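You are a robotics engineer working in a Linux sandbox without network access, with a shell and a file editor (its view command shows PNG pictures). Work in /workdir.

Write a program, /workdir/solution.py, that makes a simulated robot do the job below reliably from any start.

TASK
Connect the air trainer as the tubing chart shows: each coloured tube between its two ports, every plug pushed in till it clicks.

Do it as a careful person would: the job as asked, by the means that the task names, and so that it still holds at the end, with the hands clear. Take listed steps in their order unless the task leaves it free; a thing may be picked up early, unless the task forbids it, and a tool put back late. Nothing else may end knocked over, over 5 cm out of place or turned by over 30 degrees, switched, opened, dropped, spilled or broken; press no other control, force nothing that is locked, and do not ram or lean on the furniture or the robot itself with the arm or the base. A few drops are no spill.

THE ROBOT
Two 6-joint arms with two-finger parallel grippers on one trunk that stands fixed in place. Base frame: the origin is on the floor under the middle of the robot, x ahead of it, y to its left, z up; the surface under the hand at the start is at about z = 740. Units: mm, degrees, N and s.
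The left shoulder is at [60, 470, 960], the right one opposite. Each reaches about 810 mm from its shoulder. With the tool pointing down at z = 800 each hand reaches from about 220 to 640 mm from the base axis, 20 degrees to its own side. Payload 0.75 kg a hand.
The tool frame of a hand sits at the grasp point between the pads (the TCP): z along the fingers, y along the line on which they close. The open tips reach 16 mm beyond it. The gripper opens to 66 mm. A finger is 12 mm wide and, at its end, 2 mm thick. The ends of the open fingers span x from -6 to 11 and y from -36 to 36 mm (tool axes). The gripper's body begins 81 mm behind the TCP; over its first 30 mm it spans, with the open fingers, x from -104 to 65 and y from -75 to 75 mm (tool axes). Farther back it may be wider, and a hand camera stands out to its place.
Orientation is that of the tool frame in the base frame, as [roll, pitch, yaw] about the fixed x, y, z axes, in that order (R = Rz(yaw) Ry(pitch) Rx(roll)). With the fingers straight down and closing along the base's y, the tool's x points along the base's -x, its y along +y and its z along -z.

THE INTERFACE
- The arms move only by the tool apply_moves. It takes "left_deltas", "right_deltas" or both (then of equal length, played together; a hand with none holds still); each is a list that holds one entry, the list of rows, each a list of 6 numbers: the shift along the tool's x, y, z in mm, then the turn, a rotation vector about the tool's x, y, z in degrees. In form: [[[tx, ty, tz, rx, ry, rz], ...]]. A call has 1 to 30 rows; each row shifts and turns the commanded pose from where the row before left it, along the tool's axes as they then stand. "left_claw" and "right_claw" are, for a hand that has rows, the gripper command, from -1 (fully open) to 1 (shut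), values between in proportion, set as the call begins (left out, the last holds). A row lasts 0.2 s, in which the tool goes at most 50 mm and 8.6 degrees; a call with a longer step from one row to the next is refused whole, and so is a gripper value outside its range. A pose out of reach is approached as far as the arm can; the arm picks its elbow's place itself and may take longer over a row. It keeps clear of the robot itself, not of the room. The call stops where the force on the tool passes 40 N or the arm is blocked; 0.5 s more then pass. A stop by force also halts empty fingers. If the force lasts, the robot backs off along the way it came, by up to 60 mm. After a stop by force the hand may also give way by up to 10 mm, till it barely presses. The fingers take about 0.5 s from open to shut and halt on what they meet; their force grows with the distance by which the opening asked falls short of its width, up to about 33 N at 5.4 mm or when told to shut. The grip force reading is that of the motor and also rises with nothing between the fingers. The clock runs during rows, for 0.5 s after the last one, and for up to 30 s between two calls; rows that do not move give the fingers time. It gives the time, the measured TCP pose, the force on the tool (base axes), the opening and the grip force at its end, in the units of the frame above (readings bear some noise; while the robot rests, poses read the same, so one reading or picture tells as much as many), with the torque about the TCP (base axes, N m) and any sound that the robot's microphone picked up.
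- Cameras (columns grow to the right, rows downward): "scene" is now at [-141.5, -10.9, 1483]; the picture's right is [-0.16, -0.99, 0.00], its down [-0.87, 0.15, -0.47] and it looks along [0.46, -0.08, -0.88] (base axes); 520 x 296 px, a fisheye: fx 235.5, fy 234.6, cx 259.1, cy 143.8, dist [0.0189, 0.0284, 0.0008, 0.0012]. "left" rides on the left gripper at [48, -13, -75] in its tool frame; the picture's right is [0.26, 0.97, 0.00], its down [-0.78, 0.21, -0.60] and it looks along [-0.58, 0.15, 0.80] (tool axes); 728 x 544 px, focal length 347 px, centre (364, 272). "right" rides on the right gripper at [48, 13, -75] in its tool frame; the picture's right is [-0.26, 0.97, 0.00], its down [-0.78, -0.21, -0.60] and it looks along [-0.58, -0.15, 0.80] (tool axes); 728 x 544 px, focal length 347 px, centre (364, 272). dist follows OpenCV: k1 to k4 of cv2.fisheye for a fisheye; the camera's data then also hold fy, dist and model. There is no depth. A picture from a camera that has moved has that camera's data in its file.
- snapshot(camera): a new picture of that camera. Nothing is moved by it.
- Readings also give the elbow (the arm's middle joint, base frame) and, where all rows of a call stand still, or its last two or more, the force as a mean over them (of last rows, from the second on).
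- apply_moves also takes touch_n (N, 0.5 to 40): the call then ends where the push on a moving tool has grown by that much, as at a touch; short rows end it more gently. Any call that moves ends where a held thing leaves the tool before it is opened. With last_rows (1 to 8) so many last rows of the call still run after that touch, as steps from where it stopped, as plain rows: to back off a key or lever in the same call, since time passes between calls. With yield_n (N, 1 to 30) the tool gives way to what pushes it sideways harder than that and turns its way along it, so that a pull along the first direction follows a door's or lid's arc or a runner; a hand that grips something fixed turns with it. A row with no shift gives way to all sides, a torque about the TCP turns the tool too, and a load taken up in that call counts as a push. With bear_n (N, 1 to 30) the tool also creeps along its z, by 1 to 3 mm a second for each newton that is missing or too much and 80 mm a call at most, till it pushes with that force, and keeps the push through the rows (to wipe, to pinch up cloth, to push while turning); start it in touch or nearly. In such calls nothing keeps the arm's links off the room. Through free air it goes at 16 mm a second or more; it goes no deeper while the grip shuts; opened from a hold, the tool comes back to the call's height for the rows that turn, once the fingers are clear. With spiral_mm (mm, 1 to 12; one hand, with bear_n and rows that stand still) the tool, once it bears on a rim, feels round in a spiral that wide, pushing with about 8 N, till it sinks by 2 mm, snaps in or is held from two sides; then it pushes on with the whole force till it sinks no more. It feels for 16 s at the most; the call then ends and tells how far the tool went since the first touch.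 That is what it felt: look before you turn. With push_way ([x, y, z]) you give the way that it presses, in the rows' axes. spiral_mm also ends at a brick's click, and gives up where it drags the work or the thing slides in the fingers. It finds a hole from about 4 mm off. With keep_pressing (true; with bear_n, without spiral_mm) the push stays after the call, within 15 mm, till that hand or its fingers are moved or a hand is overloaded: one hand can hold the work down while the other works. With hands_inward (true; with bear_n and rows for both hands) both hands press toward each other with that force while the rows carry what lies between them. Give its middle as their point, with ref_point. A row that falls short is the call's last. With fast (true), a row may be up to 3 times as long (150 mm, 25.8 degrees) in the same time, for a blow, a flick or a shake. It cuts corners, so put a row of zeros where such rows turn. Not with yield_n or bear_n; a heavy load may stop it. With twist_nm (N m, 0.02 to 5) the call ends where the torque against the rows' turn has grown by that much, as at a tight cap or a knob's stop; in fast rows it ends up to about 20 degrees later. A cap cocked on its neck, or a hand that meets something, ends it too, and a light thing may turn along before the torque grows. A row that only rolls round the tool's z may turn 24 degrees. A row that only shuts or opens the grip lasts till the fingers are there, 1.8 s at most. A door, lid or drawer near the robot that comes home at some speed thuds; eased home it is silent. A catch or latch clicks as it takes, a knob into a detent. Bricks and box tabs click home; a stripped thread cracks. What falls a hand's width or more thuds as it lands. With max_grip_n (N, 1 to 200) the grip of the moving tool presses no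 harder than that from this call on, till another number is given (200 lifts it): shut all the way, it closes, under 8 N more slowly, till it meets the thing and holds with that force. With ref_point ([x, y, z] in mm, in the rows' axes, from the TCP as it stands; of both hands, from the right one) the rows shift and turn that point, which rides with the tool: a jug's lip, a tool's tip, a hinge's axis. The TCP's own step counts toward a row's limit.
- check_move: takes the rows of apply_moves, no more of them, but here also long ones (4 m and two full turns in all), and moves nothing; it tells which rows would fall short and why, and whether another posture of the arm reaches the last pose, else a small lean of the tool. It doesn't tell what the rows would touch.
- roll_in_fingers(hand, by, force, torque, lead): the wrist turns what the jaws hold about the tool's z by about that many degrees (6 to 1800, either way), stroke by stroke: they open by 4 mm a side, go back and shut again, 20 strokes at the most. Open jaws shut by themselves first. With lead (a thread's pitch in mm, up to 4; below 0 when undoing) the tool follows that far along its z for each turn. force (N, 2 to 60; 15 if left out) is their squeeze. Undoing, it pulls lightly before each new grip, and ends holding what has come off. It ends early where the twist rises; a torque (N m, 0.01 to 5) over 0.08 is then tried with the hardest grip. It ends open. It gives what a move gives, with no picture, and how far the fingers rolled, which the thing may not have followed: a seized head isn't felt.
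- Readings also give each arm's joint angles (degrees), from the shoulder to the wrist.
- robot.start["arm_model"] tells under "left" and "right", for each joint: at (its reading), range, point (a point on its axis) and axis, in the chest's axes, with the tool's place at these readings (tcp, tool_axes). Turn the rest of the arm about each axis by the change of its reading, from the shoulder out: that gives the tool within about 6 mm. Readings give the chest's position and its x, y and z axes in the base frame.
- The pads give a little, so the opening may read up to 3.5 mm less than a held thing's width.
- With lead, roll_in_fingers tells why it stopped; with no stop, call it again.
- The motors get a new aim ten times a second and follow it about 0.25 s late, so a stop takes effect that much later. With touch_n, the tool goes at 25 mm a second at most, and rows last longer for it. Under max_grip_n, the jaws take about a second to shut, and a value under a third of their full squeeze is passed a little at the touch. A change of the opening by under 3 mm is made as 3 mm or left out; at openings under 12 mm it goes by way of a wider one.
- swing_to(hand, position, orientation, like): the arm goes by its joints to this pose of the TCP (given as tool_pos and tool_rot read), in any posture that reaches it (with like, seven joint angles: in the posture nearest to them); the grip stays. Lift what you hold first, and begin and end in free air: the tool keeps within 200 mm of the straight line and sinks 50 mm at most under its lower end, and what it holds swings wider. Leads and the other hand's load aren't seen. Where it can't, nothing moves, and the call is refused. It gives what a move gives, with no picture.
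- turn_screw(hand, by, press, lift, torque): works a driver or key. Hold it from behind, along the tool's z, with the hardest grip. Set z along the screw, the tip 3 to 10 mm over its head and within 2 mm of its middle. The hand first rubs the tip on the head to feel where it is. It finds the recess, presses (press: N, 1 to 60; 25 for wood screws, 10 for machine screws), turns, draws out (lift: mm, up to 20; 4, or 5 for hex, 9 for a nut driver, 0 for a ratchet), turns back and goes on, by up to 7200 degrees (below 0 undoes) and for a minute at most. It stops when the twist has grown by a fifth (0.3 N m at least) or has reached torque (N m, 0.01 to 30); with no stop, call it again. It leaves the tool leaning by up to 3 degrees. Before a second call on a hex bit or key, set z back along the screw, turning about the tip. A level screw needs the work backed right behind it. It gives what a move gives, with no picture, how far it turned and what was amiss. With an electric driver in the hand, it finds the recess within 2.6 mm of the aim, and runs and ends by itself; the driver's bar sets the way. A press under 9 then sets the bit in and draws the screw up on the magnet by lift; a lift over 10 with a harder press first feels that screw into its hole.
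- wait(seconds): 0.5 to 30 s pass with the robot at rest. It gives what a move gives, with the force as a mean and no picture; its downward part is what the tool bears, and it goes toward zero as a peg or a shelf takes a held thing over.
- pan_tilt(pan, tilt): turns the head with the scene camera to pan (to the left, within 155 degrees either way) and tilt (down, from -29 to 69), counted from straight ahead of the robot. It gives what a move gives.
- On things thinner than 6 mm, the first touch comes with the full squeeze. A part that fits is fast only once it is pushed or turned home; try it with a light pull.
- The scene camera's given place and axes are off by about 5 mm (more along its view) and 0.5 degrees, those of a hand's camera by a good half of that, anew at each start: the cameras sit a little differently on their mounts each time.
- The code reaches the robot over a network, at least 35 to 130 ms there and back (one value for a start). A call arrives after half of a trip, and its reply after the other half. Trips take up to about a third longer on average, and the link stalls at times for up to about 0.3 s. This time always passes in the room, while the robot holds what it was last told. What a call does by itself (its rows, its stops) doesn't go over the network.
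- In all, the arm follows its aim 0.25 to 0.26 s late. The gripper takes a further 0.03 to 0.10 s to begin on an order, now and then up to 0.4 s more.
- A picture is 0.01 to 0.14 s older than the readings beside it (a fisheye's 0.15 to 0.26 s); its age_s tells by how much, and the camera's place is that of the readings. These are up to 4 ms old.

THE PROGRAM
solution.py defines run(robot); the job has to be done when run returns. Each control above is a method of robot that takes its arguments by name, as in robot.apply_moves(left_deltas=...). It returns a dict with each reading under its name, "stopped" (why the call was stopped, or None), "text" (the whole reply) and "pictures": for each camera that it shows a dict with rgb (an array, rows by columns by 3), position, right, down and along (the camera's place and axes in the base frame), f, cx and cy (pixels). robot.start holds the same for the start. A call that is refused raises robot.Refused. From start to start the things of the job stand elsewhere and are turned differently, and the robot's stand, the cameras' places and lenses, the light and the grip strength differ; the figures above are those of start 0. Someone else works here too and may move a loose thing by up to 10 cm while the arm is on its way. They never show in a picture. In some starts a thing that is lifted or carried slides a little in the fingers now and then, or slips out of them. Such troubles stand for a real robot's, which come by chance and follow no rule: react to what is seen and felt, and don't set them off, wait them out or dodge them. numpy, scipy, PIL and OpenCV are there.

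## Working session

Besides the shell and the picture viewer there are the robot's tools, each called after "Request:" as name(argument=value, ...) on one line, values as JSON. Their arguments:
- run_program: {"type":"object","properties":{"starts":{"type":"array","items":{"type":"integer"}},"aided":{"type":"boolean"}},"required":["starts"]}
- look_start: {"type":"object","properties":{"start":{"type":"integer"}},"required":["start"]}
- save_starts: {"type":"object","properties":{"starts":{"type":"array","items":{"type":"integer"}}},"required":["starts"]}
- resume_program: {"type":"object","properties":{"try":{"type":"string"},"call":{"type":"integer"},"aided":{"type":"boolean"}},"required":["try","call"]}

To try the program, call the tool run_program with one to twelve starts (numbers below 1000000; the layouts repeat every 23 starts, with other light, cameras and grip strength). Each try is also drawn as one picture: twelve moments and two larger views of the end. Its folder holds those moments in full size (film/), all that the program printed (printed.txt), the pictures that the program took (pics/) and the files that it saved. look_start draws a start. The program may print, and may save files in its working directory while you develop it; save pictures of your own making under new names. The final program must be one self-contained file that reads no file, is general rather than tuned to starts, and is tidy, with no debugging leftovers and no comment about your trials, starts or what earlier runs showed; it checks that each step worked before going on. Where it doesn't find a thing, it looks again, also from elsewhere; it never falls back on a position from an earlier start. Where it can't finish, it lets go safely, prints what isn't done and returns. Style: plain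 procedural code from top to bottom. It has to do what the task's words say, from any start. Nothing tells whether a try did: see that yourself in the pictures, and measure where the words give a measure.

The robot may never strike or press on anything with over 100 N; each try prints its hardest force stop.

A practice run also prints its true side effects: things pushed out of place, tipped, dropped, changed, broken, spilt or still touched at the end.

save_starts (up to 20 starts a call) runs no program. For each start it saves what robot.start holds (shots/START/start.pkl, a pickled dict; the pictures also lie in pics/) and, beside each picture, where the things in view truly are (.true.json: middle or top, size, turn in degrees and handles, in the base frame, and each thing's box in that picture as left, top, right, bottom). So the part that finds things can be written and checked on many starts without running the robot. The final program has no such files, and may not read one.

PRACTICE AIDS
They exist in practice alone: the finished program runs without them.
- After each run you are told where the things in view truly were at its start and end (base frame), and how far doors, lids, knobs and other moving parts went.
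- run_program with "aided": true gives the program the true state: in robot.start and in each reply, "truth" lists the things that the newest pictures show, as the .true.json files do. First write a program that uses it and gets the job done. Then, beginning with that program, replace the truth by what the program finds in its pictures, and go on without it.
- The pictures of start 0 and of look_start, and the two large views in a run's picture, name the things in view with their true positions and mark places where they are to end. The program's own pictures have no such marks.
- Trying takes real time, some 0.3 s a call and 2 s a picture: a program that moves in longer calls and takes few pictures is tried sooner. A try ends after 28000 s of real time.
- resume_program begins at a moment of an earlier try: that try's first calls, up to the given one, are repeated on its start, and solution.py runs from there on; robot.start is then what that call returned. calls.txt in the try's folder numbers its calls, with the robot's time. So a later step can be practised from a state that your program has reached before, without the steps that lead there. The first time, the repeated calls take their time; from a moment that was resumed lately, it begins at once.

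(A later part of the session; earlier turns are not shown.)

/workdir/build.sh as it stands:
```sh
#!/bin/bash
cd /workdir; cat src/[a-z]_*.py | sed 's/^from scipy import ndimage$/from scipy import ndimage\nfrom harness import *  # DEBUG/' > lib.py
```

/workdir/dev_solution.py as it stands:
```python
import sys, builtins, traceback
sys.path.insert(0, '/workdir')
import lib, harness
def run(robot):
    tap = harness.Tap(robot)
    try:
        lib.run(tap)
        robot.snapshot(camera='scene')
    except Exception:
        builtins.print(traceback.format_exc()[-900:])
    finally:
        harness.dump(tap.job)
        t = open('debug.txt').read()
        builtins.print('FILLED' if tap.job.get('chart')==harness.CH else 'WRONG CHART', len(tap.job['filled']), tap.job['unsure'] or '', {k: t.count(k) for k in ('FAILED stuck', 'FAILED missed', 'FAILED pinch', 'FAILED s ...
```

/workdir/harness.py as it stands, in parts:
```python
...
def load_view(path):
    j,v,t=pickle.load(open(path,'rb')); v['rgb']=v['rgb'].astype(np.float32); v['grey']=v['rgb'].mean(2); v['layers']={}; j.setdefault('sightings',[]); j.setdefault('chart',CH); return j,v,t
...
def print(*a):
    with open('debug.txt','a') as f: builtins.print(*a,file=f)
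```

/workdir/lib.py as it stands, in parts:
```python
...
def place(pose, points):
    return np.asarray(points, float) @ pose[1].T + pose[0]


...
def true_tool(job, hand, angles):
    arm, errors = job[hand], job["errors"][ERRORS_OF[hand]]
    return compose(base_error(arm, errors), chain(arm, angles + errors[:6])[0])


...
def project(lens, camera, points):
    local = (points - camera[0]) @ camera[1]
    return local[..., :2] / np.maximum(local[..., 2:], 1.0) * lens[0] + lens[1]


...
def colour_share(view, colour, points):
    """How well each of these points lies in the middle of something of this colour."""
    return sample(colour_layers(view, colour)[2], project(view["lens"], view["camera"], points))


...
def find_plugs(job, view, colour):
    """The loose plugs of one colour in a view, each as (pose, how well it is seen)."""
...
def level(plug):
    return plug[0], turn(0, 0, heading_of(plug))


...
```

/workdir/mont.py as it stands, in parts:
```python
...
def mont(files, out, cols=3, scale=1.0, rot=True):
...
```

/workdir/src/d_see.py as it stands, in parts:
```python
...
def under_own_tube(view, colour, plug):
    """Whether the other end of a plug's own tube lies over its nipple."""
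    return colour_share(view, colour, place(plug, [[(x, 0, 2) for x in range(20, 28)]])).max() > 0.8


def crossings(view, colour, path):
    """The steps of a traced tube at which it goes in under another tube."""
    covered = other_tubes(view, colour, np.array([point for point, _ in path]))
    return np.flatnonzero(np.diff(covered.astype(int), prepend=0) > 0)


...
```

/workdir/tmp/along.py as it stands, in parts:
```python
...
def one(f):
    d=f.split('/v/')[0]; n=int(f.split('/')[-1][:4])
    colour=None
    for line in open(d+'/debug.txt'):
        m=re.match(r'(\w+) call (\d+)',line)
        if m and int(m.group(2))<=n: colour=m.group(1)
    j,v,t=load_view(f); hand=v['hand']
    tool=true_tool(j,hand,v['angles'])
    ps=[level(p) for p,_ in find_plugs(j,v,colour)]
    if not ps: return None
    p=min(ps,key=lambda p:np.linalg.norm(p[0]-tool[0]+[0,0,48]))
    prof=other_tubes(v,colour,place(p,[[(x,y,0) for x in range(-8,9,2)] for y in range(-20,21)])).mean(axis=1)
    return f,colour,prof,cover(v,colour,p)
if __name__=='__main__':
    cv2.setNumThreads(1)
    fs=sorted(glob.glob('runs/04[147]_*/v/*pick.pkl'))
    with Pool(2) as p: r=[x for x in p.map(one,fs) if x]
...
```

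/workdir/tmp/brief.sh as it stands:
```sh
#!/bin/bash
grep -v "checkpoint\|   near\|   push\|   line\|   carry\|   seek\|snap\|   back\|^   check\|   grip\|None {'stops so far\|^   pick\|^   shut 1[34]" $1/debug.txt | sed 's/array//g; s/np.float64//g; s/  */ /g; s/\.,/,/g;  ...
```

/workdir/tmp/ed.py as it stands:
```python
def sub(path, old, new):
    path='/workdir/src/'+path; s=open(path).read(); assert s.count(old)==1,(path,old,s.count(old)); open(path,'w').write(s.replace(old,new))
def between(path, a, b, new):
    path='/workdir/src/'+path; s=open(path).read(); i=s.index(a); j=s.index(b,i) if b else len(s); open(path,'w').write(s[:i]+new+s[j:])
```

View /workdir/tmp/m.png

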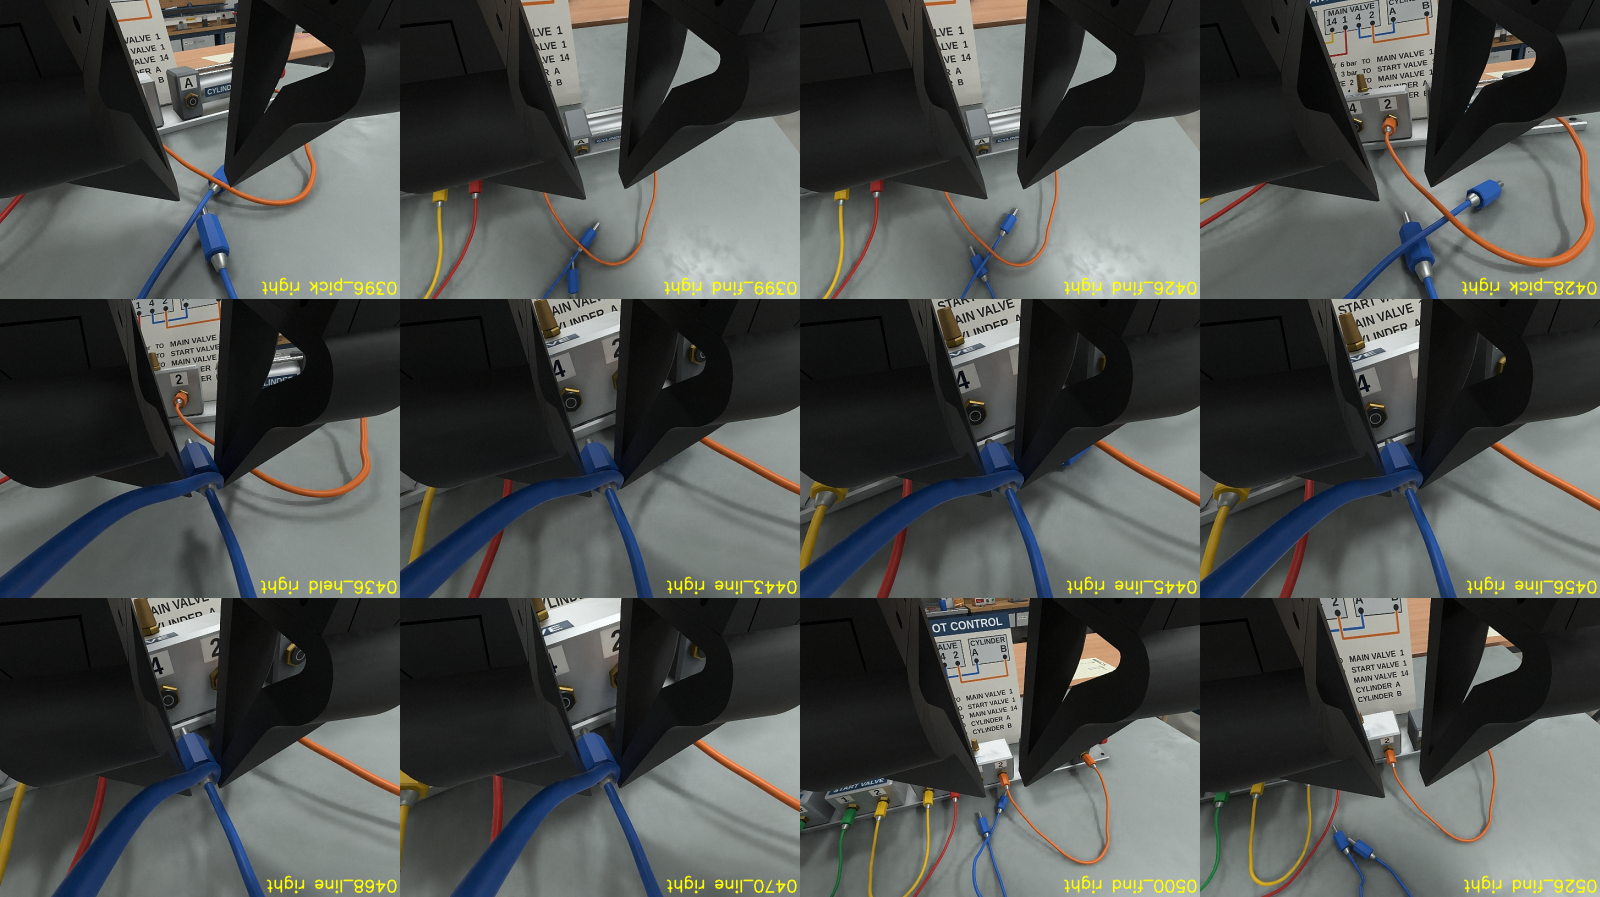

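```bash
cd /workdir && cat > tmp/own.py <<'E'
import glob,sys,builtins,re,pickle
sys.path.insert(0,'/workdir')
from lib import *; from harness import *
from multiprocessing import Pool
def one(f):
    d=f.split('/v/')[0]; n=int(f.split('/')[-1][:4])
    colour=None
    for line in open(d+'/debug.txt'):
        m=re.match(r'(\w+) call (\d+)',line)
        if m and int(m.group(2))<=n: colour=m.group(1)
    j,v,t=load_view(f); hand=v['hand']
    tool=true_tool(j,hand,v['angles'])
    ps=[level(p) for p,_ in find_plugs(j,v,colour)]
    if not ps: return None
    p=min(ps,key=lambda p:np.linalg.norm(p[0]-tool[0]+[0,0,48]))
    s=colour_share(v,colour,place(p,[[(x,y,0) for x in range(-30,31)] for y in (-13,13)])).max(axis=1)
    crop=None
    if s.min()>0.5:
        u=project(v['lens'],v['camera'],p[0]).astype(int); crop=cv2.getRectSubPix(v['rgb'].astype(np.uint8),(260,260),(int(u[0]),int(u[1])))[::-1,::-1,::-1].copy()
        cv2.putText(crop,f[5:-9]+' %.2f'%s.min(),(2,14),0,0.45,(0,255,255),1)
    return f,colour,s,crop
if __name__=='__main__':
    cv2.setNumThreads(1)
    fs=sorted(glob.glob('runs/03[137]_*/v/*pick.pkl')+glob.glob('runs/04[147]_*/v/*pick.pkl'))
    with Pool(2) as p: r=[x for x in p.map(one,fs) if x]
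    builtins.print(len(r),sum(x[3] is not None for x in r))
    from mont import mont
    mont([x[3] for x in r if x[3] is not None],'tmp/m.png',6,1.0)
E
OMP_NUM_THREADS=1 python3 tmp/own.py
```

```text
775 8
```

View /workdir/tmp/m.png

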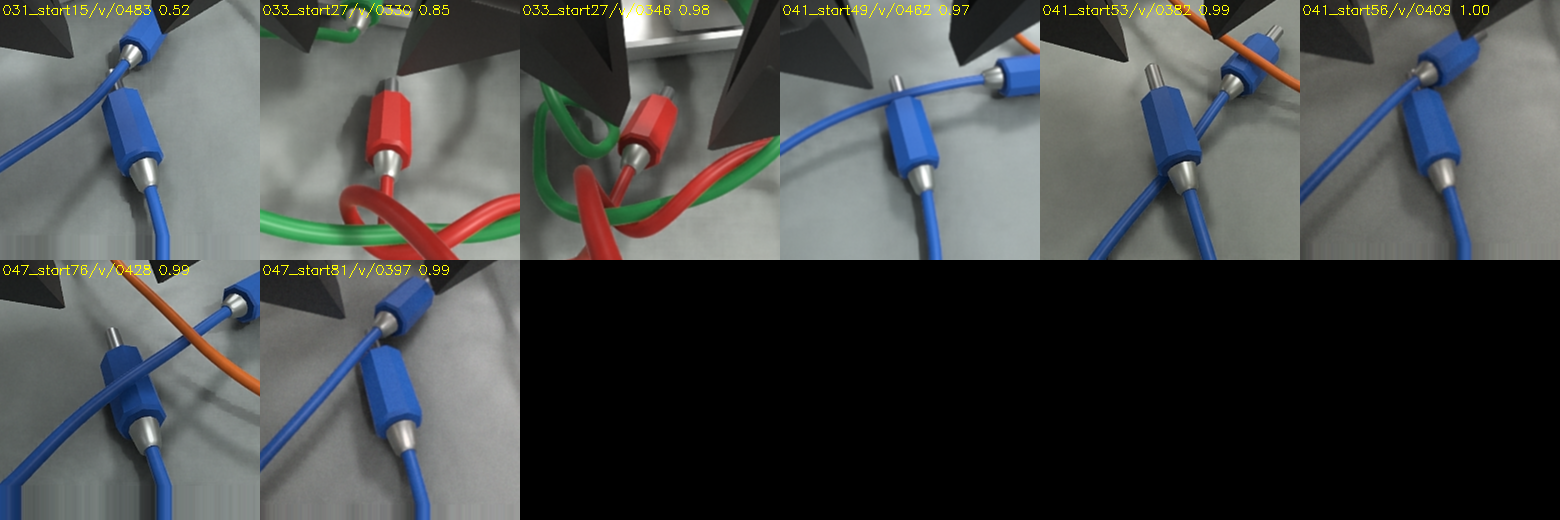

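```bash
cd /workdir && python3 - <<'E'
import sys; sys.path.insert(0,'tmp')
from ed import *
between('d_see.py','def under_own_tube(','def crossings(','''def under_own_tube(view, colour, plug):
    """Whether the other end of a plug's own tube lies over its nipple or across its body."""
    nipple = colour_share(view, colour, place(plug, [[(x, 0, 2) for x in range(20, 28)]]))
    sides = colour_share(view, colour, place(plug, [[(x, y, 0) for x in range(-20, 31)] for y in (-13, 13)]))
    return nipple.max() > 0.8 or sides.max(axis=1).min() > 0.8


''')
E
./build.sh; cp dev_solution.py solution.py
```

```text
(no output)
```

Request:
run_program(starts=[86,87,88,89,90,91,92,93,94,95,96,99])

```text
start 86: the program ran to its end; ended at 599 s after 487 calls; force stops 0; side effects: none; picture: runs/050_start86/film.png
truly, at the start (base frame, mm): red link tube middle [279.0, 132.0, 743.0]; red tube plug middle [418.0, 187.0, 747.0], turned -98.0 degrees; red tube plug middle [396.0, 39.0, 747.0], turned -98.0 degrees; green link tube middle [242.0, 301.0, 743.0]; green tube plug middle [336.0, 304.0, 747.0], turned -110.0 degrees; green tube plug middle [314.0, 239.0, 747.0], turned -110.0 degrees; yellow link tube middle [275.0, -198.0, 745.0]; yellow tube plug middle [357.0, -154.0, 748.0], turned -82.0 degrees; yellow tube plug middle [369.0, -217.0, 747.0], turned -84.0 degrees; blue link tube middle [306.0, 439.0, 743.0]; blue tube plug middle [387.0, 497.0, 747.0], turned -74.0 degrees; blue tube plug middle [406.0, 432.0, 747.0], turned -74.0 degrees; orange link tube middle [302.0, -125.0, 743.0]; orange tube plug middle [380.0, -45.0, 747.0], turned -60.0 degrees; orange tube plug middle [413.0, -105.0, 747.0], turned -63.0 degrees;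 start valve button middle [517.0, 213.0, 830.0], slid to -0.0 (shut 0.0, open 5.0)
truly, at the end (base frame, mm): red link tube middle [353.0, 218.0, 757.0]; red tube plug middle [459.0, 63.0, 780.0], turned -90.0 degrees; green link tube middle [372.0, 278.0, 767.0]; green tube plug middle [459.0, 318.0, 780.0], turned -90.0 degrees; green tube plug middle [459.0, 238.0, 780.0], turned -89.0 degrees; yellow link tube middle [372.0, 148.0, 768.0]; yellow tube plug middle [459.0, 187.0, 780.0], turned -90.0 degrees; yellow tube plug middle [459.0, 109.0, 780.0], turned -90.0 degrees; blue link tube middle [369.0, -39.0, 764.0]; blue tube plug middle [459.0, 17.0, 780.0], turned -90.0 degrees; blue tube plug middle [459.0, -97.0, 780.0], turned -91.0 degrees; orange link tube middle [362.0, -116.0, 761.0]; orange tube plug middle [459.0, -29.0, 780.0], turned -89.0 degrees; orange tube plug middle [459.0, -203.0, 780.0], turned -90.0 degrees; start valve button middle [517.0, 213.0, 830.0], slid to -0.0 (shut 0.0, open 5.0)
truly, parts that move: start valve button slides from 0 (shut) to 5 (open) mm: -0 at the start, -0 to -0 on the way, -0 at the end
FILLED 10  {'FAILED pinch': 1, '   shift': 3, 'CHART': 1}

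start 87: the program ran to its end; ended at 546 s after 453 calls; force stops 0; side effects: none; picture: runs/050_start87/film.png
truly, at the start (base frame, mm): red link tube middle [263.0, 134.0, 743.0]; red tube plug middle [406.0, 179.0, 747.0], turned -103.0 degrees; red tube plug middle [373.0, 33.0, 747.0], turned -103.0 degrees; green link tube middle [384.0, 307.0, 745.0]; green tube plug middle [478.0, 306.0, 748.0], turned -113.0 degrees; green tube plug middle [455.0, 243.0, 747.0], turned -110.0 degrees; yellow link tube middle [235.0, -84.0, 745.0]; yellow tube plug middle [328.0, -73.0, 747.0], turned -103.0 degrees; yellow tube plug middle [314.0, -135.0, 747.0], turned -103.0 degrees; blue link tube middle [329.0, 373.0, 744.0]; blue tube plug middle [405.0, 443.0, 747.0], turned -68.0 degrees; blue tube plug middle [425.0, 381.0, 748.0], turned -61.0 degrees; orange link tube middle [294.0, -48.0, 743.0]; orange tube plug middle [406.0, -56.0, 747.0], turned -112.0 degrees; orange tube plug middle [379.0, -119.0, 747.0], turned -111.0 degrees; start valve button middle [567.0, 213.0, 830.0], slid to -0.0 (shut 0.0, open 5.0)
truly, at the end (base frame, mm): red link tube middle [402.0, 217.0, 757.0]; red tube plug middle [509.0, 63.0, 780.0], turned -90.0 degrees; green link tube middle [423.0, 279.0, 763.0]; green tube plug middle [509.0, 318.0, 780.0], turned -90.0 degrees; green tube plug middle [509.0, 238.0, 780.0], turned -90.0 degrees; yellow link tube middle [424.0, 150.0, 761.0]; yellow tube plug middle [509.0, 187.0, 780.0], turned -90.0 degrees; yellow tube plug middle [509.0, 109.0, 780.0], turned -90.0 degrees; blue link tube middle [419.0, -41.0, 766.0]; blue tube plug middle [509.0, 17.0, 780.0], turned -89.0 degrees; blue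 tube plug middle [509.0, -97.0, 780.0], turned -89.0 degrees; orange link tube middle [412.0, -115.0, 760.0]; orange tube plug middle [509.0, -29.0, 780.0], turned -89.0 degrees; orange tube plug middle [509.0, -203.0, 780.0], turned -90.0 degrees
truly, parts that move: start valve button slides from 0 (shut) to 5 (open) mm: -0 at the start, -0 to -0 on the way, -0 at the end
FILLED 10  {'   shift': 2, 'SIDESTEP': 1, 'CHART': 1}

start 88: the program ran to its end; ended at 583 s after 492 calls; force stops 0; side effects: none; picture: runs/050_start88/film.png
truly, at the start (base frame, mm): red link tube middle [312.0, 17.0, 743.0]; red tube plug middle [474.0, 38.0, 747.0], turned -124.0 degrees; red tube plug middle [390.0, -86.0, 747.0], turned -124.0 degrees; green link tube middle [295.0, 109.0, 743.0]; green tube plug middle [364.0, 174.0, 747.0], turned -68.0 degrees; green tube plug middle [390.0, 111.0, 747.0], turned -68.0 degrees; yellow link tube middle [369.0, -385.0, 743.0]; yellow tube plug middle [462.0, -369.0, 747.0], turned -101.0 degrees; yellow tube plug middle [449.0, -436.0, 747.0], turned -101.0 degrees; blue link tube middle [385.0, 163.0, 743.0]; blue tube plug middle [474.0, 209.0, 747.0], turned -83.0 degrees; blue tube plug middle [483.0, 141.0, 747.0], turned -83.0 degrees; orange link tube middle [301.0, -271.0, 743.0]; orange tube plug middle [380.0, -192.0, 747.0], turned -63.0 degrees; orange tube plug middle [411.0, -252.0, 747.0], turned -63.0 degrees; start valve button middle [567.0, 63.0, 830.0], slid to -0.0 (shut 0.0, open 5.0)
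truly, at the end (base frame, mm): red link tube middle [405.0, 56.0, 757.0]; red tube plug middle [509.0, 222.0, 780.0], turned -90.0 degrees; green link tube middle [422.0, 129.0, 766.0]; green tube plug middle [509.0, 168.0, 780.0], turned -90.0 degrees; green tube plug middle [509.0, 88.0, 780.0], turned -90.0 degrees; yellow link tube middle [422.0, -4.0, 768.0]; yellow tube plug middle [509.0, 37.0, 780.0], turned -91.0 degrees; yellow tube plug middle [509.0, -41.0, 780.0], turned -90.0 degrees; blue link tube middle [427.0, -181.0, 788.0]; blue tube plug middle [509.0, -247.0, 780.0], turned -91.0 degrees; orange link tube middle [412.0, -266.0, 761.0]; orange tube plug middle [509.0, -179.0, 780.0], turned -90.0 degrees; orange tube plug middle [509.0, -353.0, 780.0], turned -90.0 degrees
truly, parts that move: start valve button slides from 0 (shut) to 5 (open) mm: -0 at the start, -0 to -0 on the way, -0 at the end
FILLED 10  {'   shift': 2, 'SIDESTEP': 2, 'CHART': 1}

start 89: the program ran to its end; ended at 609 s after 488 calls; force stops 0; side effects: none; picture: runs/050_start89/film.png
truly, at the start (base frame, mm): red link tube middle [291.0, 89.0, 743.0]; red tube plug middle [440.0, 96.0, 747.0], turned -117.0 degrees; red tube plug middle [371.0, -37.0, 747.0], turned -117.0 degrees; green link tube middle [298.0, 170.0, 745.0]; green tube plug middle [379.0, 220.0, 747.0], turned -78.0 degrees; green tube plug middle [392.0, 154.0, 748.0], turned -79.0 degrees; yellow link tube middle [263.0, -225.0, 743.0]; yellow tube plug middle [354.0, -247.0, 747.0], turned -123.0 degrees; yellow tube plug middle [324.0, -295.0, 747.0], turned -119.0 degrees; blue link tube middle [260.0, 244.0, 743.0]; blue tube plug middle [320.0, 324.0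, 747.0], turned -57.0 degrees; blue tube plug middle [357.0, 268.0, 747.0], turned -57.0 degrees; orange link tube middle [347.0, -178.0, 743.0]; orange tube plug middle [463.0, -167.0, 747.0], turned -102.0 degrees; orange tube plug middle [440.0, -233.0, 747.0], turned -99.0 degrees; start valve button middle [567.0, 113.0, 830.0], slid to -0.0 (shut 0.0, open 5.0)
truly, at the end (base frame, mm): red link tube middle [402.0, 117.0, 757.0]; red tube plug middle [509.0, 272.0, 780.0], turned -90.0 degrees; green link tube middle [422.0, 178.0, 767.0]; green tube plug middle [510.0, 218.0, 780.0], turned -90.0 degrees; green tube plug middle [510.0, 138.0, 780.0], turned -90.0 degrees; yellow link tube middle [423.0, 50.0, 766.0]; yellow tube plug middle [509.0, 87.0, 780.0], turned -90.0 degrees; yellow tube plug middle [509.0, 9.0, 780.0], turned -90.0 degrees; blue link tube middle [419.0, -139.0, 772.0]; blue tube plug middle [509.0, -197.0, 780.0], turned 90.0 degrees; orange link tube middle [412.0, -216.0, 761.0]; orange tube plug middle [509.0, -303.0, 780.0], turned -90.0 degrees
truly, parts that move: start valve button slides from 0 (shut) to 5 (open) mm: -0 at the start, -0 to -0 on the way, -0 at the end
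FILLED 10  {'   shift': 2, 'SIDESTEP': 1, 'CHART': 1}

start 90: the program ran to its end; ended at 629 s after 501 calls; force stops 0; side effects: none; picture: runs/050_start90/film.png
truly, at the start (base frame, mm): red link tube middle [308.0, 202.0, 743.0]; red tube plug middle [468.0, 245.0, 747.0], turned -119.0 degrees; red tube plug middle [395.0, 114.0, 747.0], turned -119.0 degrees; green link tube middle [274.0, 285.0, 743.0]; green tube plug middle [337.0, 356.0, 747.0], turned -62.0 degrees; green tube plug middle [368.0, 296.0, 747.0], turned -62.0 degrees; yellow link tube middle [391.0, -218.0, 743.0]; blue link tube middle [321.0, 507.0, 743.0]; blue tube plug middle [419.0, 490.0, 747.0], turned -120.0 degrees; blue tube plug middle [385.0, 431.0, 747.0], turned -120.0 degrees; orange link tube middle [351.0, 63.0, 743.0]; orange tube plug middle [459.0, 34.0, 747.0], turned -122.0 degrees; orange tube plug middle [422.0, -23.0, 747.0], turned -122.0 degrees; start valve button middle [567.0, 263.0, 830.0], slid to -0.0 (shut 0.0, open 5.0)
truly, at the end (base frame, mm): red link tube middle [407.0, 253.0, 757.0]; red tube plug middle [509.0, 113.0, 780.0], turned -90.0 degrees; green link tube middle [422.0, 329.0, 767.0]; green tube plug middle [509.0, 368.0, 780.0], turned -90.0 degrees; green tube plug middle [509.0, 288.0, 780.0], turned -90.0 degrees; yellow link tube middle [422.0, 198.0, 769.0]; yellow tube plug middle [509.0, 237.0, 780.0], turned -91.0 degrees; yellow tube plug middle [510.0, 159.0, 780.0], turned -90.0 degrees; blue link tube middle [420.0, 9.0, 763.0]; blue tube plug middle [509.0, 67.0, 780.0], turned -90.0 degrees; blue tube plug middle [509.0, -47.0, 780.0], turned -90.0 degrees; orange link tube middle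 [412.0, -65.0, 760.0]; orange tube plug middle [509.0, 21.0, 780.0], turned -90.0 degrees
truly, parts that move: start valve button slides from 0 (shut) to 5 (open) mm: -0 at the start, -0 to -0 on the way, -0 at the end
FILLED 10  {'FAILED stuck': 1, '   shift': 2, 'SIDESTEP': 3, 'CHART': 1}

start 91: the program ran to its end; ended at 704 s after 585 calls; force stops 0; side effects: none; picture: runs/050_start91/film.png
truly, at the start (base frame, mm): red link tube middle [285.0, 154.0, 743.0]; red tube plug middle [431.0, 185.0, 747.0], turned -108.0 degrees; red tube plug middle [385.0, 42.0, 747.0], turned -108.0 degrees; green link tube middle [286.0, 186.0, 744.0]; green tube plug middle [372.0, 230.0, 748.0], turned -82.0 degrees; green tube plug middle [377.0, 163.0, 747.0], turned -83.0 degrees; yellow link tube middle [256.0, -72.0, 743.0]; yellow tube plug middle [351.0, -74.0, 747.0], turned -112.0 degrees; yellow tube plug middle [326.0, -137.0, 747.0], turned -112.0 degrees; blue link tube middle [364.0, 396.0, 743.0]; blue tube plug middle [443.0, 458.0, 747.0], turned -72.0 degrees; blue tube plug middle [464.0, 393.0, 747.0], turned -72.0 degrees; orange link tube middle [346.0, -40.0, 744.0]; orange tube plug middle [457.0, -21.0, 747.0], turned -102.0 degrees; orange tube plug middle [443.0, -88.0, 747.0], turned -102.0 degrees; start valve button middle [567.0, 213.0, 830.0], slid to -0.0 (shut 0.0, open 5.0)
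truly, at the end (base frame, mm): red link tube middle [402.0, 217.0, 757.0]; red tube plug middle [509.0, 63.0, 780.0], turned -90.0 degrees; green link tube middle [422.0, 278.0, 768.0]; green tube plug middle [509.0, 318.0, 780.0], turned -90.0 degrees; green tube plug middle [509.0, 238.0, 780.0], turned -90.0 degrees; yellow link tube middle [432.0, 157.0, 770.0]; yellow tube plug middle [509.0, 187.0, 780.0], turned 91.0 degrees; yellow tube plug middle [509.0, 109.0, 780.0], turned 90.0 degrees; blue link tube middle [420.0, -40.0, 764.0]; blue tube plug middle [509.0, 17.0, 780.0], turned -90.0 degrees; blue tube plug middle [510.0, -97.0, 780.0], turned -90.0 degrees; orange link tube middle [413.0, -120.0, 759.0]; orange tube plug middle [509.0, -29.0, 780.0], turned -90.0 degrees; orange tube plug middle [510.0, -203.0, 780.0], turned -90.0 degrees
truly, parts that move: start valve button slides from 0 (shut) to 5 (open) mm: -0 at the start, -0 to -0 on the way, -0 at the end
FILLED 10  {'FAILED stuck': 1, 'FAILED missed': 1, '   shift': 2, 'back 0': 1, '   draw': 1, 'SIDESTEP': 2, 'CHART': 1}

start 92: the program ran to its end; ended at 597 s after 516 calls; force stops 0; side effects: none; picture: runs/050_start92/film.png
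truly, at the start (base frame, mm): red link tube middle [329.0, 30.0, 743.0]; red tube plug middle [478.0, 41.0, 747.0], turned -116.0 degrees; red tube plug middle [412.0, -94.0, 747.0], turned -116.0 degrees; green link tube middle [380.0, 177.0, 743.0]; green tube plug middle [474.0, 191.0, 747.0], turned -103.0 degrees; green tube plug middle [459.0, 124.0, 747.0], turned -102.0 degrees; yellow link tube middle [260.0, -236.0, 745.0]; yellow tube plug middle [351.0, -213.0, 748.0], turned -97.0 degrees; yellow tube plug middle [345.0, -279.0, 748.0], turned -96.0 degrees; blue link tube middle [309.0, 319.0, 743.0]; blue tube plug middle [408.0, 314.0, 747.0], turned -113.0 degrees; blue tube plug middle [381.0, 251.0, 747.0], turned -113.0 degrees; orange link tube middle [326.0, -229.0, 743.0]; orange tube plug middle [405.0, -149.0, 747.0], turned -62.0 degrees; orange tube plug middle [436.0, -209.0, 747.0], turned -62.0 degrees; start valve button middle [567.0, 63.0, 830.0], slid to -0.0 (shut 0.0, open 5.0)
truly, at the end (base frame, mm): red link tube middle [403.0, 67.0, 757.0]; red tube plug middle [509.0, 222.0, 780.0], turned -90.0 degrees; green link tube middle [422.0, 129.0, 767.0]; green tube plug middle [509.0, 168.0, 780.0], turned -90.0 degrees; green tube plug middle [509.0, 88.0, 780.0], turned -90.0 degrees; yellow link tube middle [422.0, 1.0, 776.0]; yellow tube plug middle [509.0, -41.0, 780.0], turned 90.0 degrees; yellow tube plug middle [509.0, 37.0, 780.0], turned 90.0 degrees; blue link tube middle [419.0, -191.0, 765.0]; blue tube plug middle [510.0, -247.0, 780.0], turned -90.0 degrees; orange link tube middle [412.0, -266.0, 760.0]; orange tube plug middle [509.0, -179.0, 780.0], turned -90.0 degrees; orange tube plug middle [510.0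, -353.0, 780.0], turned -90.0 degrees
truly, parts that move: start valve button slides from 0 (shut) to 5 (open) mm: -0 at the start, -0 to -0 on the way, -0 at the end
FILLED 10  {'FAILED stuck': 2, 'FAILED pinch': 1, '   shift': 3, 'SIDESTEP': 2, 'RETAKE': 1, 'CHART': 1}

start 93: the program ran to its end; ended at 729 s after 564 calls; force stops 0; side effects: none; picture: runs/050_start93/film.png
truly, at the start (base frame, mm): red link tube middle [309.0, 86.0, 743.0]; red tube plug middle [423.0, 183.0, 747.0], turned -80.0 degrees; red tube plug middle [450.0, 35.0, 747.0], turned -80.0 degrees; green link tube middle [362.0, 308.0, 745.0]; green tube plug middle [451.0, 337.0, 747.0], turned -94.0 degrees; green tube plug middle [450.0, 268.0, 747.0], turned -93.0 degrees; yellow link tube middle [295.0, -225.0, 743.0]; yellow tube plug middle [373.0, -172.0, 747.0], turned -77.0 degrees; yellow tube plug middle [389.0, -238.0, 747.0], turned -77.0 degrees; blue link tube middle [370.0, 386.0, 744.0]; blue tube plug middle [447.0, 455.0, 747.0], turned -64.0 degrees; blue tube plug middle [463.0, 392.0, 748.0], turned -65.0 degrees; orange link tube middle [287.0, -1.0, 744.0]; orange tube plug middle [382.0, 59.0, 747.0], turned -76.0 degrees; orange tube plug middle [399.0, -7.0, 747.0], turned -75.0 degrees; start valve button middle [567.0, 213.0, 830.0], slid to -0.0 (shut 0.0, open 5.0)
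truly, at the end (base frame, mm): red link tube middle [403.0, 217.0, 757.0]; red tube plug middle [509.0, 63.0, 780.0], turned -90.0 degrees; green link tube middle [422.0, 278.0, 768.0]; green tube plug middle [509.0, 318.0, 780.0], turned -90.0 degrees; green tube plug middle [509.0, 238.0, 780.0], turned -90.0 degrees; yellow link tube middle [424.0, 145.0, 764.0]; yellow tube plug middle [509.0, 187.0, 780.0], turned -90.0 degrees; yellow tube plug middle [509.0, 109.0, 780.0], turned -90.0 degrees; blue link tube middle [419.0, -38.0, 773.0]; blue tube plug middle [509.0, -97.0, 780.0], turned 90.0 degrees; blue tube plug middle [509.0, 17.0, 780.0], turned 89.0 degrees; orange link tube middle [415.0, -114.0, 770.0]; orange tube plug middle [509.0, -29.0, 780.0], turned -89.0 degrees; orange tube plug middle [509.0, -203.0, 780.0], turned 90.0 degrees
truly, parts that move: start valve button slides from 0 (shut) to 5 (open) mm: -0 at the start, -0 to -0 on the way, -0 at the end
FILLED 10  {'FAILED stuck': 1, '   shift': 4, 'COVERED': 1, '   draw': 1, 'SIDESTEP': 1, 'CHART': 1}

start 94: the program ran to its end; ended at 548 s after 468 calls; force stops 0; side effects: none; picture: runs/050_start94/film.png
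truly, at the start (base frame, mm): red link tube middle [332.0, 32.0, 743.0]; red tube plug middle [479.0, 58.0, 747.0], turned -110.0 degrees; red tube plug middle [428.0, -83.0, 747.0], turned -110.0 degrees; green link tube middle [363.0, 146.0, 743.0]; green tube plug middle [452.0, 178.0, 747.0], turned -91.0 degrees; green tube plug middle [451.0, 110.0, 747.0], turned -91.0 degrees; yellow link tube middle [322.0, -275.0, 743.0]; yellow tube plug middle [416.0, -265.0, 747.0], turned -105.0 degrees; yellow tube plug middle [399.0, -331.0, 747.0], turned -105.0 degrees; blue link tube middle [288.0, 344.0, 743.0]; blue tube plug middle [385.0, 369.0, 747.0], turned -96.0 degrees; blue tube plug middle [378.0, 301.0, 747.0], turned -96.0 degrees; orange link tube middle [290.0, -182.0, 743.0]; orange tube plug middle [392.0, -134.0, 747.0], turned -82.0 degrees; orange tube plug middle [401.0, -202.0, 747.0], turned -82.0 degrees; start valve button middle [567.0, 113.0, 830.0], slid to -0.0 (shut 0.0, open 5.0)
truly, at the end (base frame, mm): red link tube middle [403.0, 117.0, 757.0]; red tube plug middle [509.0, 272.0, 780.0], turned -90.0 degrees; green link tube middle [422.0, 178.0, 768.0]; green tube plug middle [509.0, 218.0, 780.0], turned -90.0 degrees; green tube plug middle [509.0, 138.0, 780.0], turned -90.0 degrees; yellow link tube middle [424.0, 42.0, 765.0]; yellow tube plug middle [509.0, 87.0, 780.0], turned -90.0 degrees; yellow tube plug middle [509.0, 9.0, 780.0], turned -90.0 degrees; blue link tube middle [418.0, -140.0, 769.0]; blue tube plug middle [509.0, -197.0, 780.0], turned -90.0 degrees; orange link tube middle [412.0, -216.0, 761.0]; orange tube plug middle [509.0, -303.0, 780.0], turned -90.0 degrees
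truly, parts that move: start valve button slides from 0 (shut) to 5 (open) mm: -0 at the start, -0 to -0 on the way, -0 at the end
FILLED 10  {'   shift': 2, 'CHART': 1}

start 95: the program ran to its end; ended at 806 s after 695 calls; force stops 0; side effects: blue link a on the floor; blue link b on the floor; picture: runs/050_start95/film.png
truly, at the start (base frame, mm): red link tube middle [374.0, -135.0, 743.0]; red tube plug middle [449.0, -6.0, 747.0], turned -60.0 degrees; red tube plug middle [523.0, -136.0, 747.0], turned -60.0 degrees; green link tube middle [372.0, 172.0, 743.0]; green tube plug middle [466.0, 184.0, 747.0], turned -104.0 degrees; green tube plug middle [450.0, 117.0, 747.0], turned -104.0 degrees; yellow link tube middle [307.0, -350.0, 743.0]; yellow tube plug middle [383.0, -293.0, 747.0], turned -74.0 degrees; yellow tube plug middle [401.0, -358.0, 747.0], turned -74.0 degrees; blue link tube middle [274.0, 235.0, 743.0]; blue tube plug middle [358.0, 289.0, 747.0], turned -77.0 degrees; blue tube plug middle [373.0, 223.0, 747.0], turned -77.0 degrees; orange link tube middle [414.0, -296.0, 743.0]; orange tube plug middle [509.0, -237.0, 747.0], turned -76.0 degrees; orange tube plug middle [526.0, -303.0, 747.0], turned -76.0 degrees; start valve button middle [617.0, 63.0, 830.0], slid to -0.0 (shut 0.0, open 5.0)
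truly, at the end (base frame, mm): red link tube middle [453.0, 67.0, 757.0]; red tube plug middle [559.0, 222.0, 780.0], turned -90.0 degrees; green link tube middle [472.0, 128.0, 767.0]; green tube plug middle [559.0, 168.0, 780.0], turned -90.0 degrees; green tube plug middle [559.0, 88.0, 780.0], turned -90.0 degrees; yellow link tube middle [472.0, -2.0, 772.0]; yellow tube plug middle [559.0, 37.0, 780.0], turned -90.0 degrees; yellow tube plug middle [559.0, -41.0, 780.0], turned -90.0 degrees; orange link tube middle [462.0, -266.0, 761.0]; orange tube plug middle [559.0, -179.0, 780.0], turned -90.0 degrees
truly, parts that move: start valve button slides from 0 (shut) to 5 (open) mm: -0 at the start, -0 to -0 on the way, -0 at the end
FILLED 8  {'FAILED stuck': 1, '   shift': 2, 'NOT FOUND': 5, 'thud': 3, 'CHART': 1}

start 96: the program ran to its end; ended at 676 s after 565 calls; force stops 0; side effects: none; picture: runs/050_start96/film.png
truly, at the start (base frame, mm): red link tube middle [329.0, 142.0, 744.0]; red tube plug middle [479.0, 153.0, 747.0], turned -117.0 degrees; red tube plug middle [411.0, 18.0, 747.0], turned -114.0 degrees; green link tube middle [307.0, 94.0, 745.0]; green tube plug middle [378.0, 164.0, 747.0], turned -63.0 degrees; green tube plug middle [399.0, 92.0, 748.0], turned -68.0 degrees; yellow link tube middle [366.0, -252.0, 743.0]; yellow tube plug middle [460.0, -235.0, 747.0], turned -100.0 degrees; yellow tube plug middle [447.0, -302.0, 747.0], turned -100.0 degrees; blue link tube middle [335.0, 433.0, 743.0]; blue tube plug middle [433.0, 452.0, 747.0], turned -99.0 degrees; blue tube plug middle [422.0, 385.0, 747.0], turned -99.0 degrees; orange link tube middle [299.0, -169.0, 743.0]; orange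 tube plug middle [382.0, -94.0, 747.0], turned -65.0 degrees; orange tube plug middle [410.0, -155.0, 747.0], turned -65.0 degrees; start valve button middle [567.0, 163.0, 830.0], slid to -0.0 (shut 0.0, open 5.0)
truly, at the end (base frame, mm): red link tube middle [403.0, 162.0, 757.0]; red tube plug middle [509.0, 322.0, 780.0], turned -90.0 degrees; red tube plug middle [509.0, 13.0, 780.0], turned -90.0 degrees; green link tube middle [423.0, 231.0, 765.0]; green tube plug middle [509.0, 268.0, 780.0], turned -90.0 degrees; green tube plug middle [509.0, 188.0, 780.0], turned -90.0 degrees; yellow link tube middle [424.0, 101.0, 762.0]; yellow tube plug middle [509.0, 137.0, 780.0], turned -90.0 degrees; yellow tube plug middle [509.0, 59.0, 780.0], turned -90.0 degrees; blue link tube middle [428.0, -85.0, 772.0]; blue tube plug middle [509.0, -147.0, 780.0], turned -90.0 degrees; blue tube plug middle [509.0, -33.0, 780.0], turned -89.0 degrees; orange link tube middle [413.0, -166.0, 759.0]; orange tube plug middle [509.0, -79.0, 780.0], turned -90.0 degrees; orange tube plug middle [509.0, -253.0, 780.0], turned -90.0 degrees; start valve button middle [567.0, 163.0, 830.0], slid to -0.0 (shut 0.0, open 5.0)
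truly, parts that move: start valve button slides from 0 (shut) to 5 (open) mm: -0 at the start, -0 to -0 on the way, -0 at the end
FILLED 10  {'   shift': 2, 'SNAG': 1, '   draw': 2, 'CHART': 1}

start 99: the program ran to its end; ended at 575 s after 498 calls; force stops 0; side effects: none; picture: runs/050_start99/film.png
truly, at the start (base frame, mm): red link tube middle [312.0, 153.0, 743.0]; red tube plug middle [461.0, 143.0, 747.0], turned -124.0 degrees; red tube plug middle [377.0, 19.0, 747.0], turned -124.0 degrees; green link tube middle [367.0, 269.0, 743.0]; green tube plug middle [459.0, 255.0, 747.0], turned -122.0 degrees; green tube plug middle [424.0, 197.0, 747.0], turned -122.0 degrees; yellow link tube middle [297.0, -110.0, 745.0]; yellow tube plug middle [395.0, -129.0, 747.0], turned -118.0 degrees; yellow tube plug middle [352.0, -182.0, 747.0], turned -119.0 degrees; blue link tube middle [247.0, 368.0, 743.0]; blue tube plug middle [346.0, 383.0, 747.0], turned -102.0 degrees; blue tube plug middle [332.0, 316.0, 747.0], turned -102.0 degrees; orange link tube middle [355.0, -97.0, 743.0]; orange tube plug middle [463.0, -130.0, 747.0], turned -124.0 degrees; orange tube plug middle [424.0, -183.0, 747.0], turned -122.0 degrees; start valve button middle [567.0, 163.0, 830.0], slid to -0.0 (shut 0.0, open 5.0)
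truly, at the end (base frame, mm): red link tube middle [403.0, 167.0, 757.0]; red tube plug middle [509.0, 322.0, 780.0], turned -90.0 degrees; red tube plug middle [509.0, 13.0, 780.0], turned -90.0 degrees; green link tube middle [425.0, 228.0, 766.0]; green tube plug middle [509.0, 268.0, 780.0], turned -90.0 degrees; green tube plug middle [509.0, 188.0, 780.0], turned -90.0 degrees; yellow link tube middle [422.0, 99.0, 768.0]; yellow tube plug middle [509.0, 137.0, 780.0], turned -90.0 degrees; yellow tube plug middle [509.0, 59.0, 780.0], turned -90.0 degrees; blue link tube middle [420.0, -98.0, 765.0]; blue tube plug middle [509.0, -33.0, 780.0], turned -89.0 degrees; blue tube plug middle [509.0, -147.0, 780.0], turned -90.0 degrees; orange link tube middle [412.0, -165.0, 761.0]; orange tube plug middle [509.0, -79.0, 780.0], turned -90.0 degrees; orange tube plug middle [509.0, -253.0, 780.0], turned -90.0 degrees
truly, parts that move: start valve button slides from 0 (shut) to 5 (open) mm: -0 at the start, -0 to -0 on the way, -0 at the end
FILLED 10  {'   shift': 3, 'CHART': 1}
```

```bash
cd /workdir; tmp/brief.sh runs/050_start95 | head -120; wc -l src/*.py
```

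```text
trainer [571.7 54.8 780.5] -0.9059321962035526
CHART 0 370 ['red', 'green', 'green', 'yellow', 'yellow', 'red', 'blue', 'orange', 'blue', 'orange']
green call 43 [[451, 112, 746], -14, 2, [468, 178, 746], -13, 1] [False, 0.5, 2, 'left', 21]
green call 74 [[475, 179, 746], 44, 1] [False, 0.0, 1, 'left', 21]
orange call 109 [[ 505, -245, 749], 14, 7, [ 520, -312, 751], 13, 9] [False, 0.7, 7, 'right', 21]
orange call 141 [[ 525, -315, 749], -10, 9] [False, 0.5, 9, 'right', 21]
red call 175 [[449, -15, 748], 28, 0, [ 521, -147, 748], 29, 5] [False, 21.7, 5, 'right', 13]
red call 207 [[448, -14, 748], 6, 0] [False, 4.3, 0, 'left', 28]
yellow call 253 [[ 423, -288, 751], -1, 3, [ 398, -365, 748], -4, 4] [False, 18.1, 3, 'right', 28]
 traced 47 plans 4 crossing 0
 shift right whole 136 [ 275.4 -299.4 743.5] 66 24 cost 0.4 to [502.2 -11.1 740.5]
 aside [-0.9, 0.4, -0. ], 1.0
 shut 2.9 miss [ 0.2 0.1 -0. -0.2 -0. 0.1]
yellow call 282 [[468, -9, 748], 23, 4, [468, 43, 749], 7, 3] [False, 1.4, 4, 'right', 28]
yellow call 316 [[475, 50, 748], 31, 3] [False, 7.0, 3, 'left', 21]
blue call 351 [[375, 216, 751], 12, 8, [361, 283, 749], 12, 6] []
 traced 47 plans 3 crossing 0
 shift left whole 128 [231.7 198.8 743.5] 322 -52 cost 1.1 to [ 447.1 -139. 740.5]
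 aside [-0, -0, 0], 3.0
 shut 2.9 miss [-0.6 -0.2 0.6 -0.1 -0. -0.2]
 [call 391] thud, thud, thud
blue call 425 [[ 332, -232, 749], -25, 8] [False, 0.0, 8, 'right', 21]
 FAILED stuck
blue NOT FOUND
blue NOT FOUND
blue NOT FOUND
blue NOT FOUND
blue NOT FOUND
Not done: no plug has clicked home in MAIN VALVE 4.
Not done: no plug has clicked home in CYLINDER A.
   71 src/a_head.py
  178 src/b_geom.py
  106 src/c_move.py
  539 src/d_see.py
  117 src/e_survey.py
  222 src/f_plan.py
  431 src/g_act.py
  181 src/h_job.py
 1845 total
```

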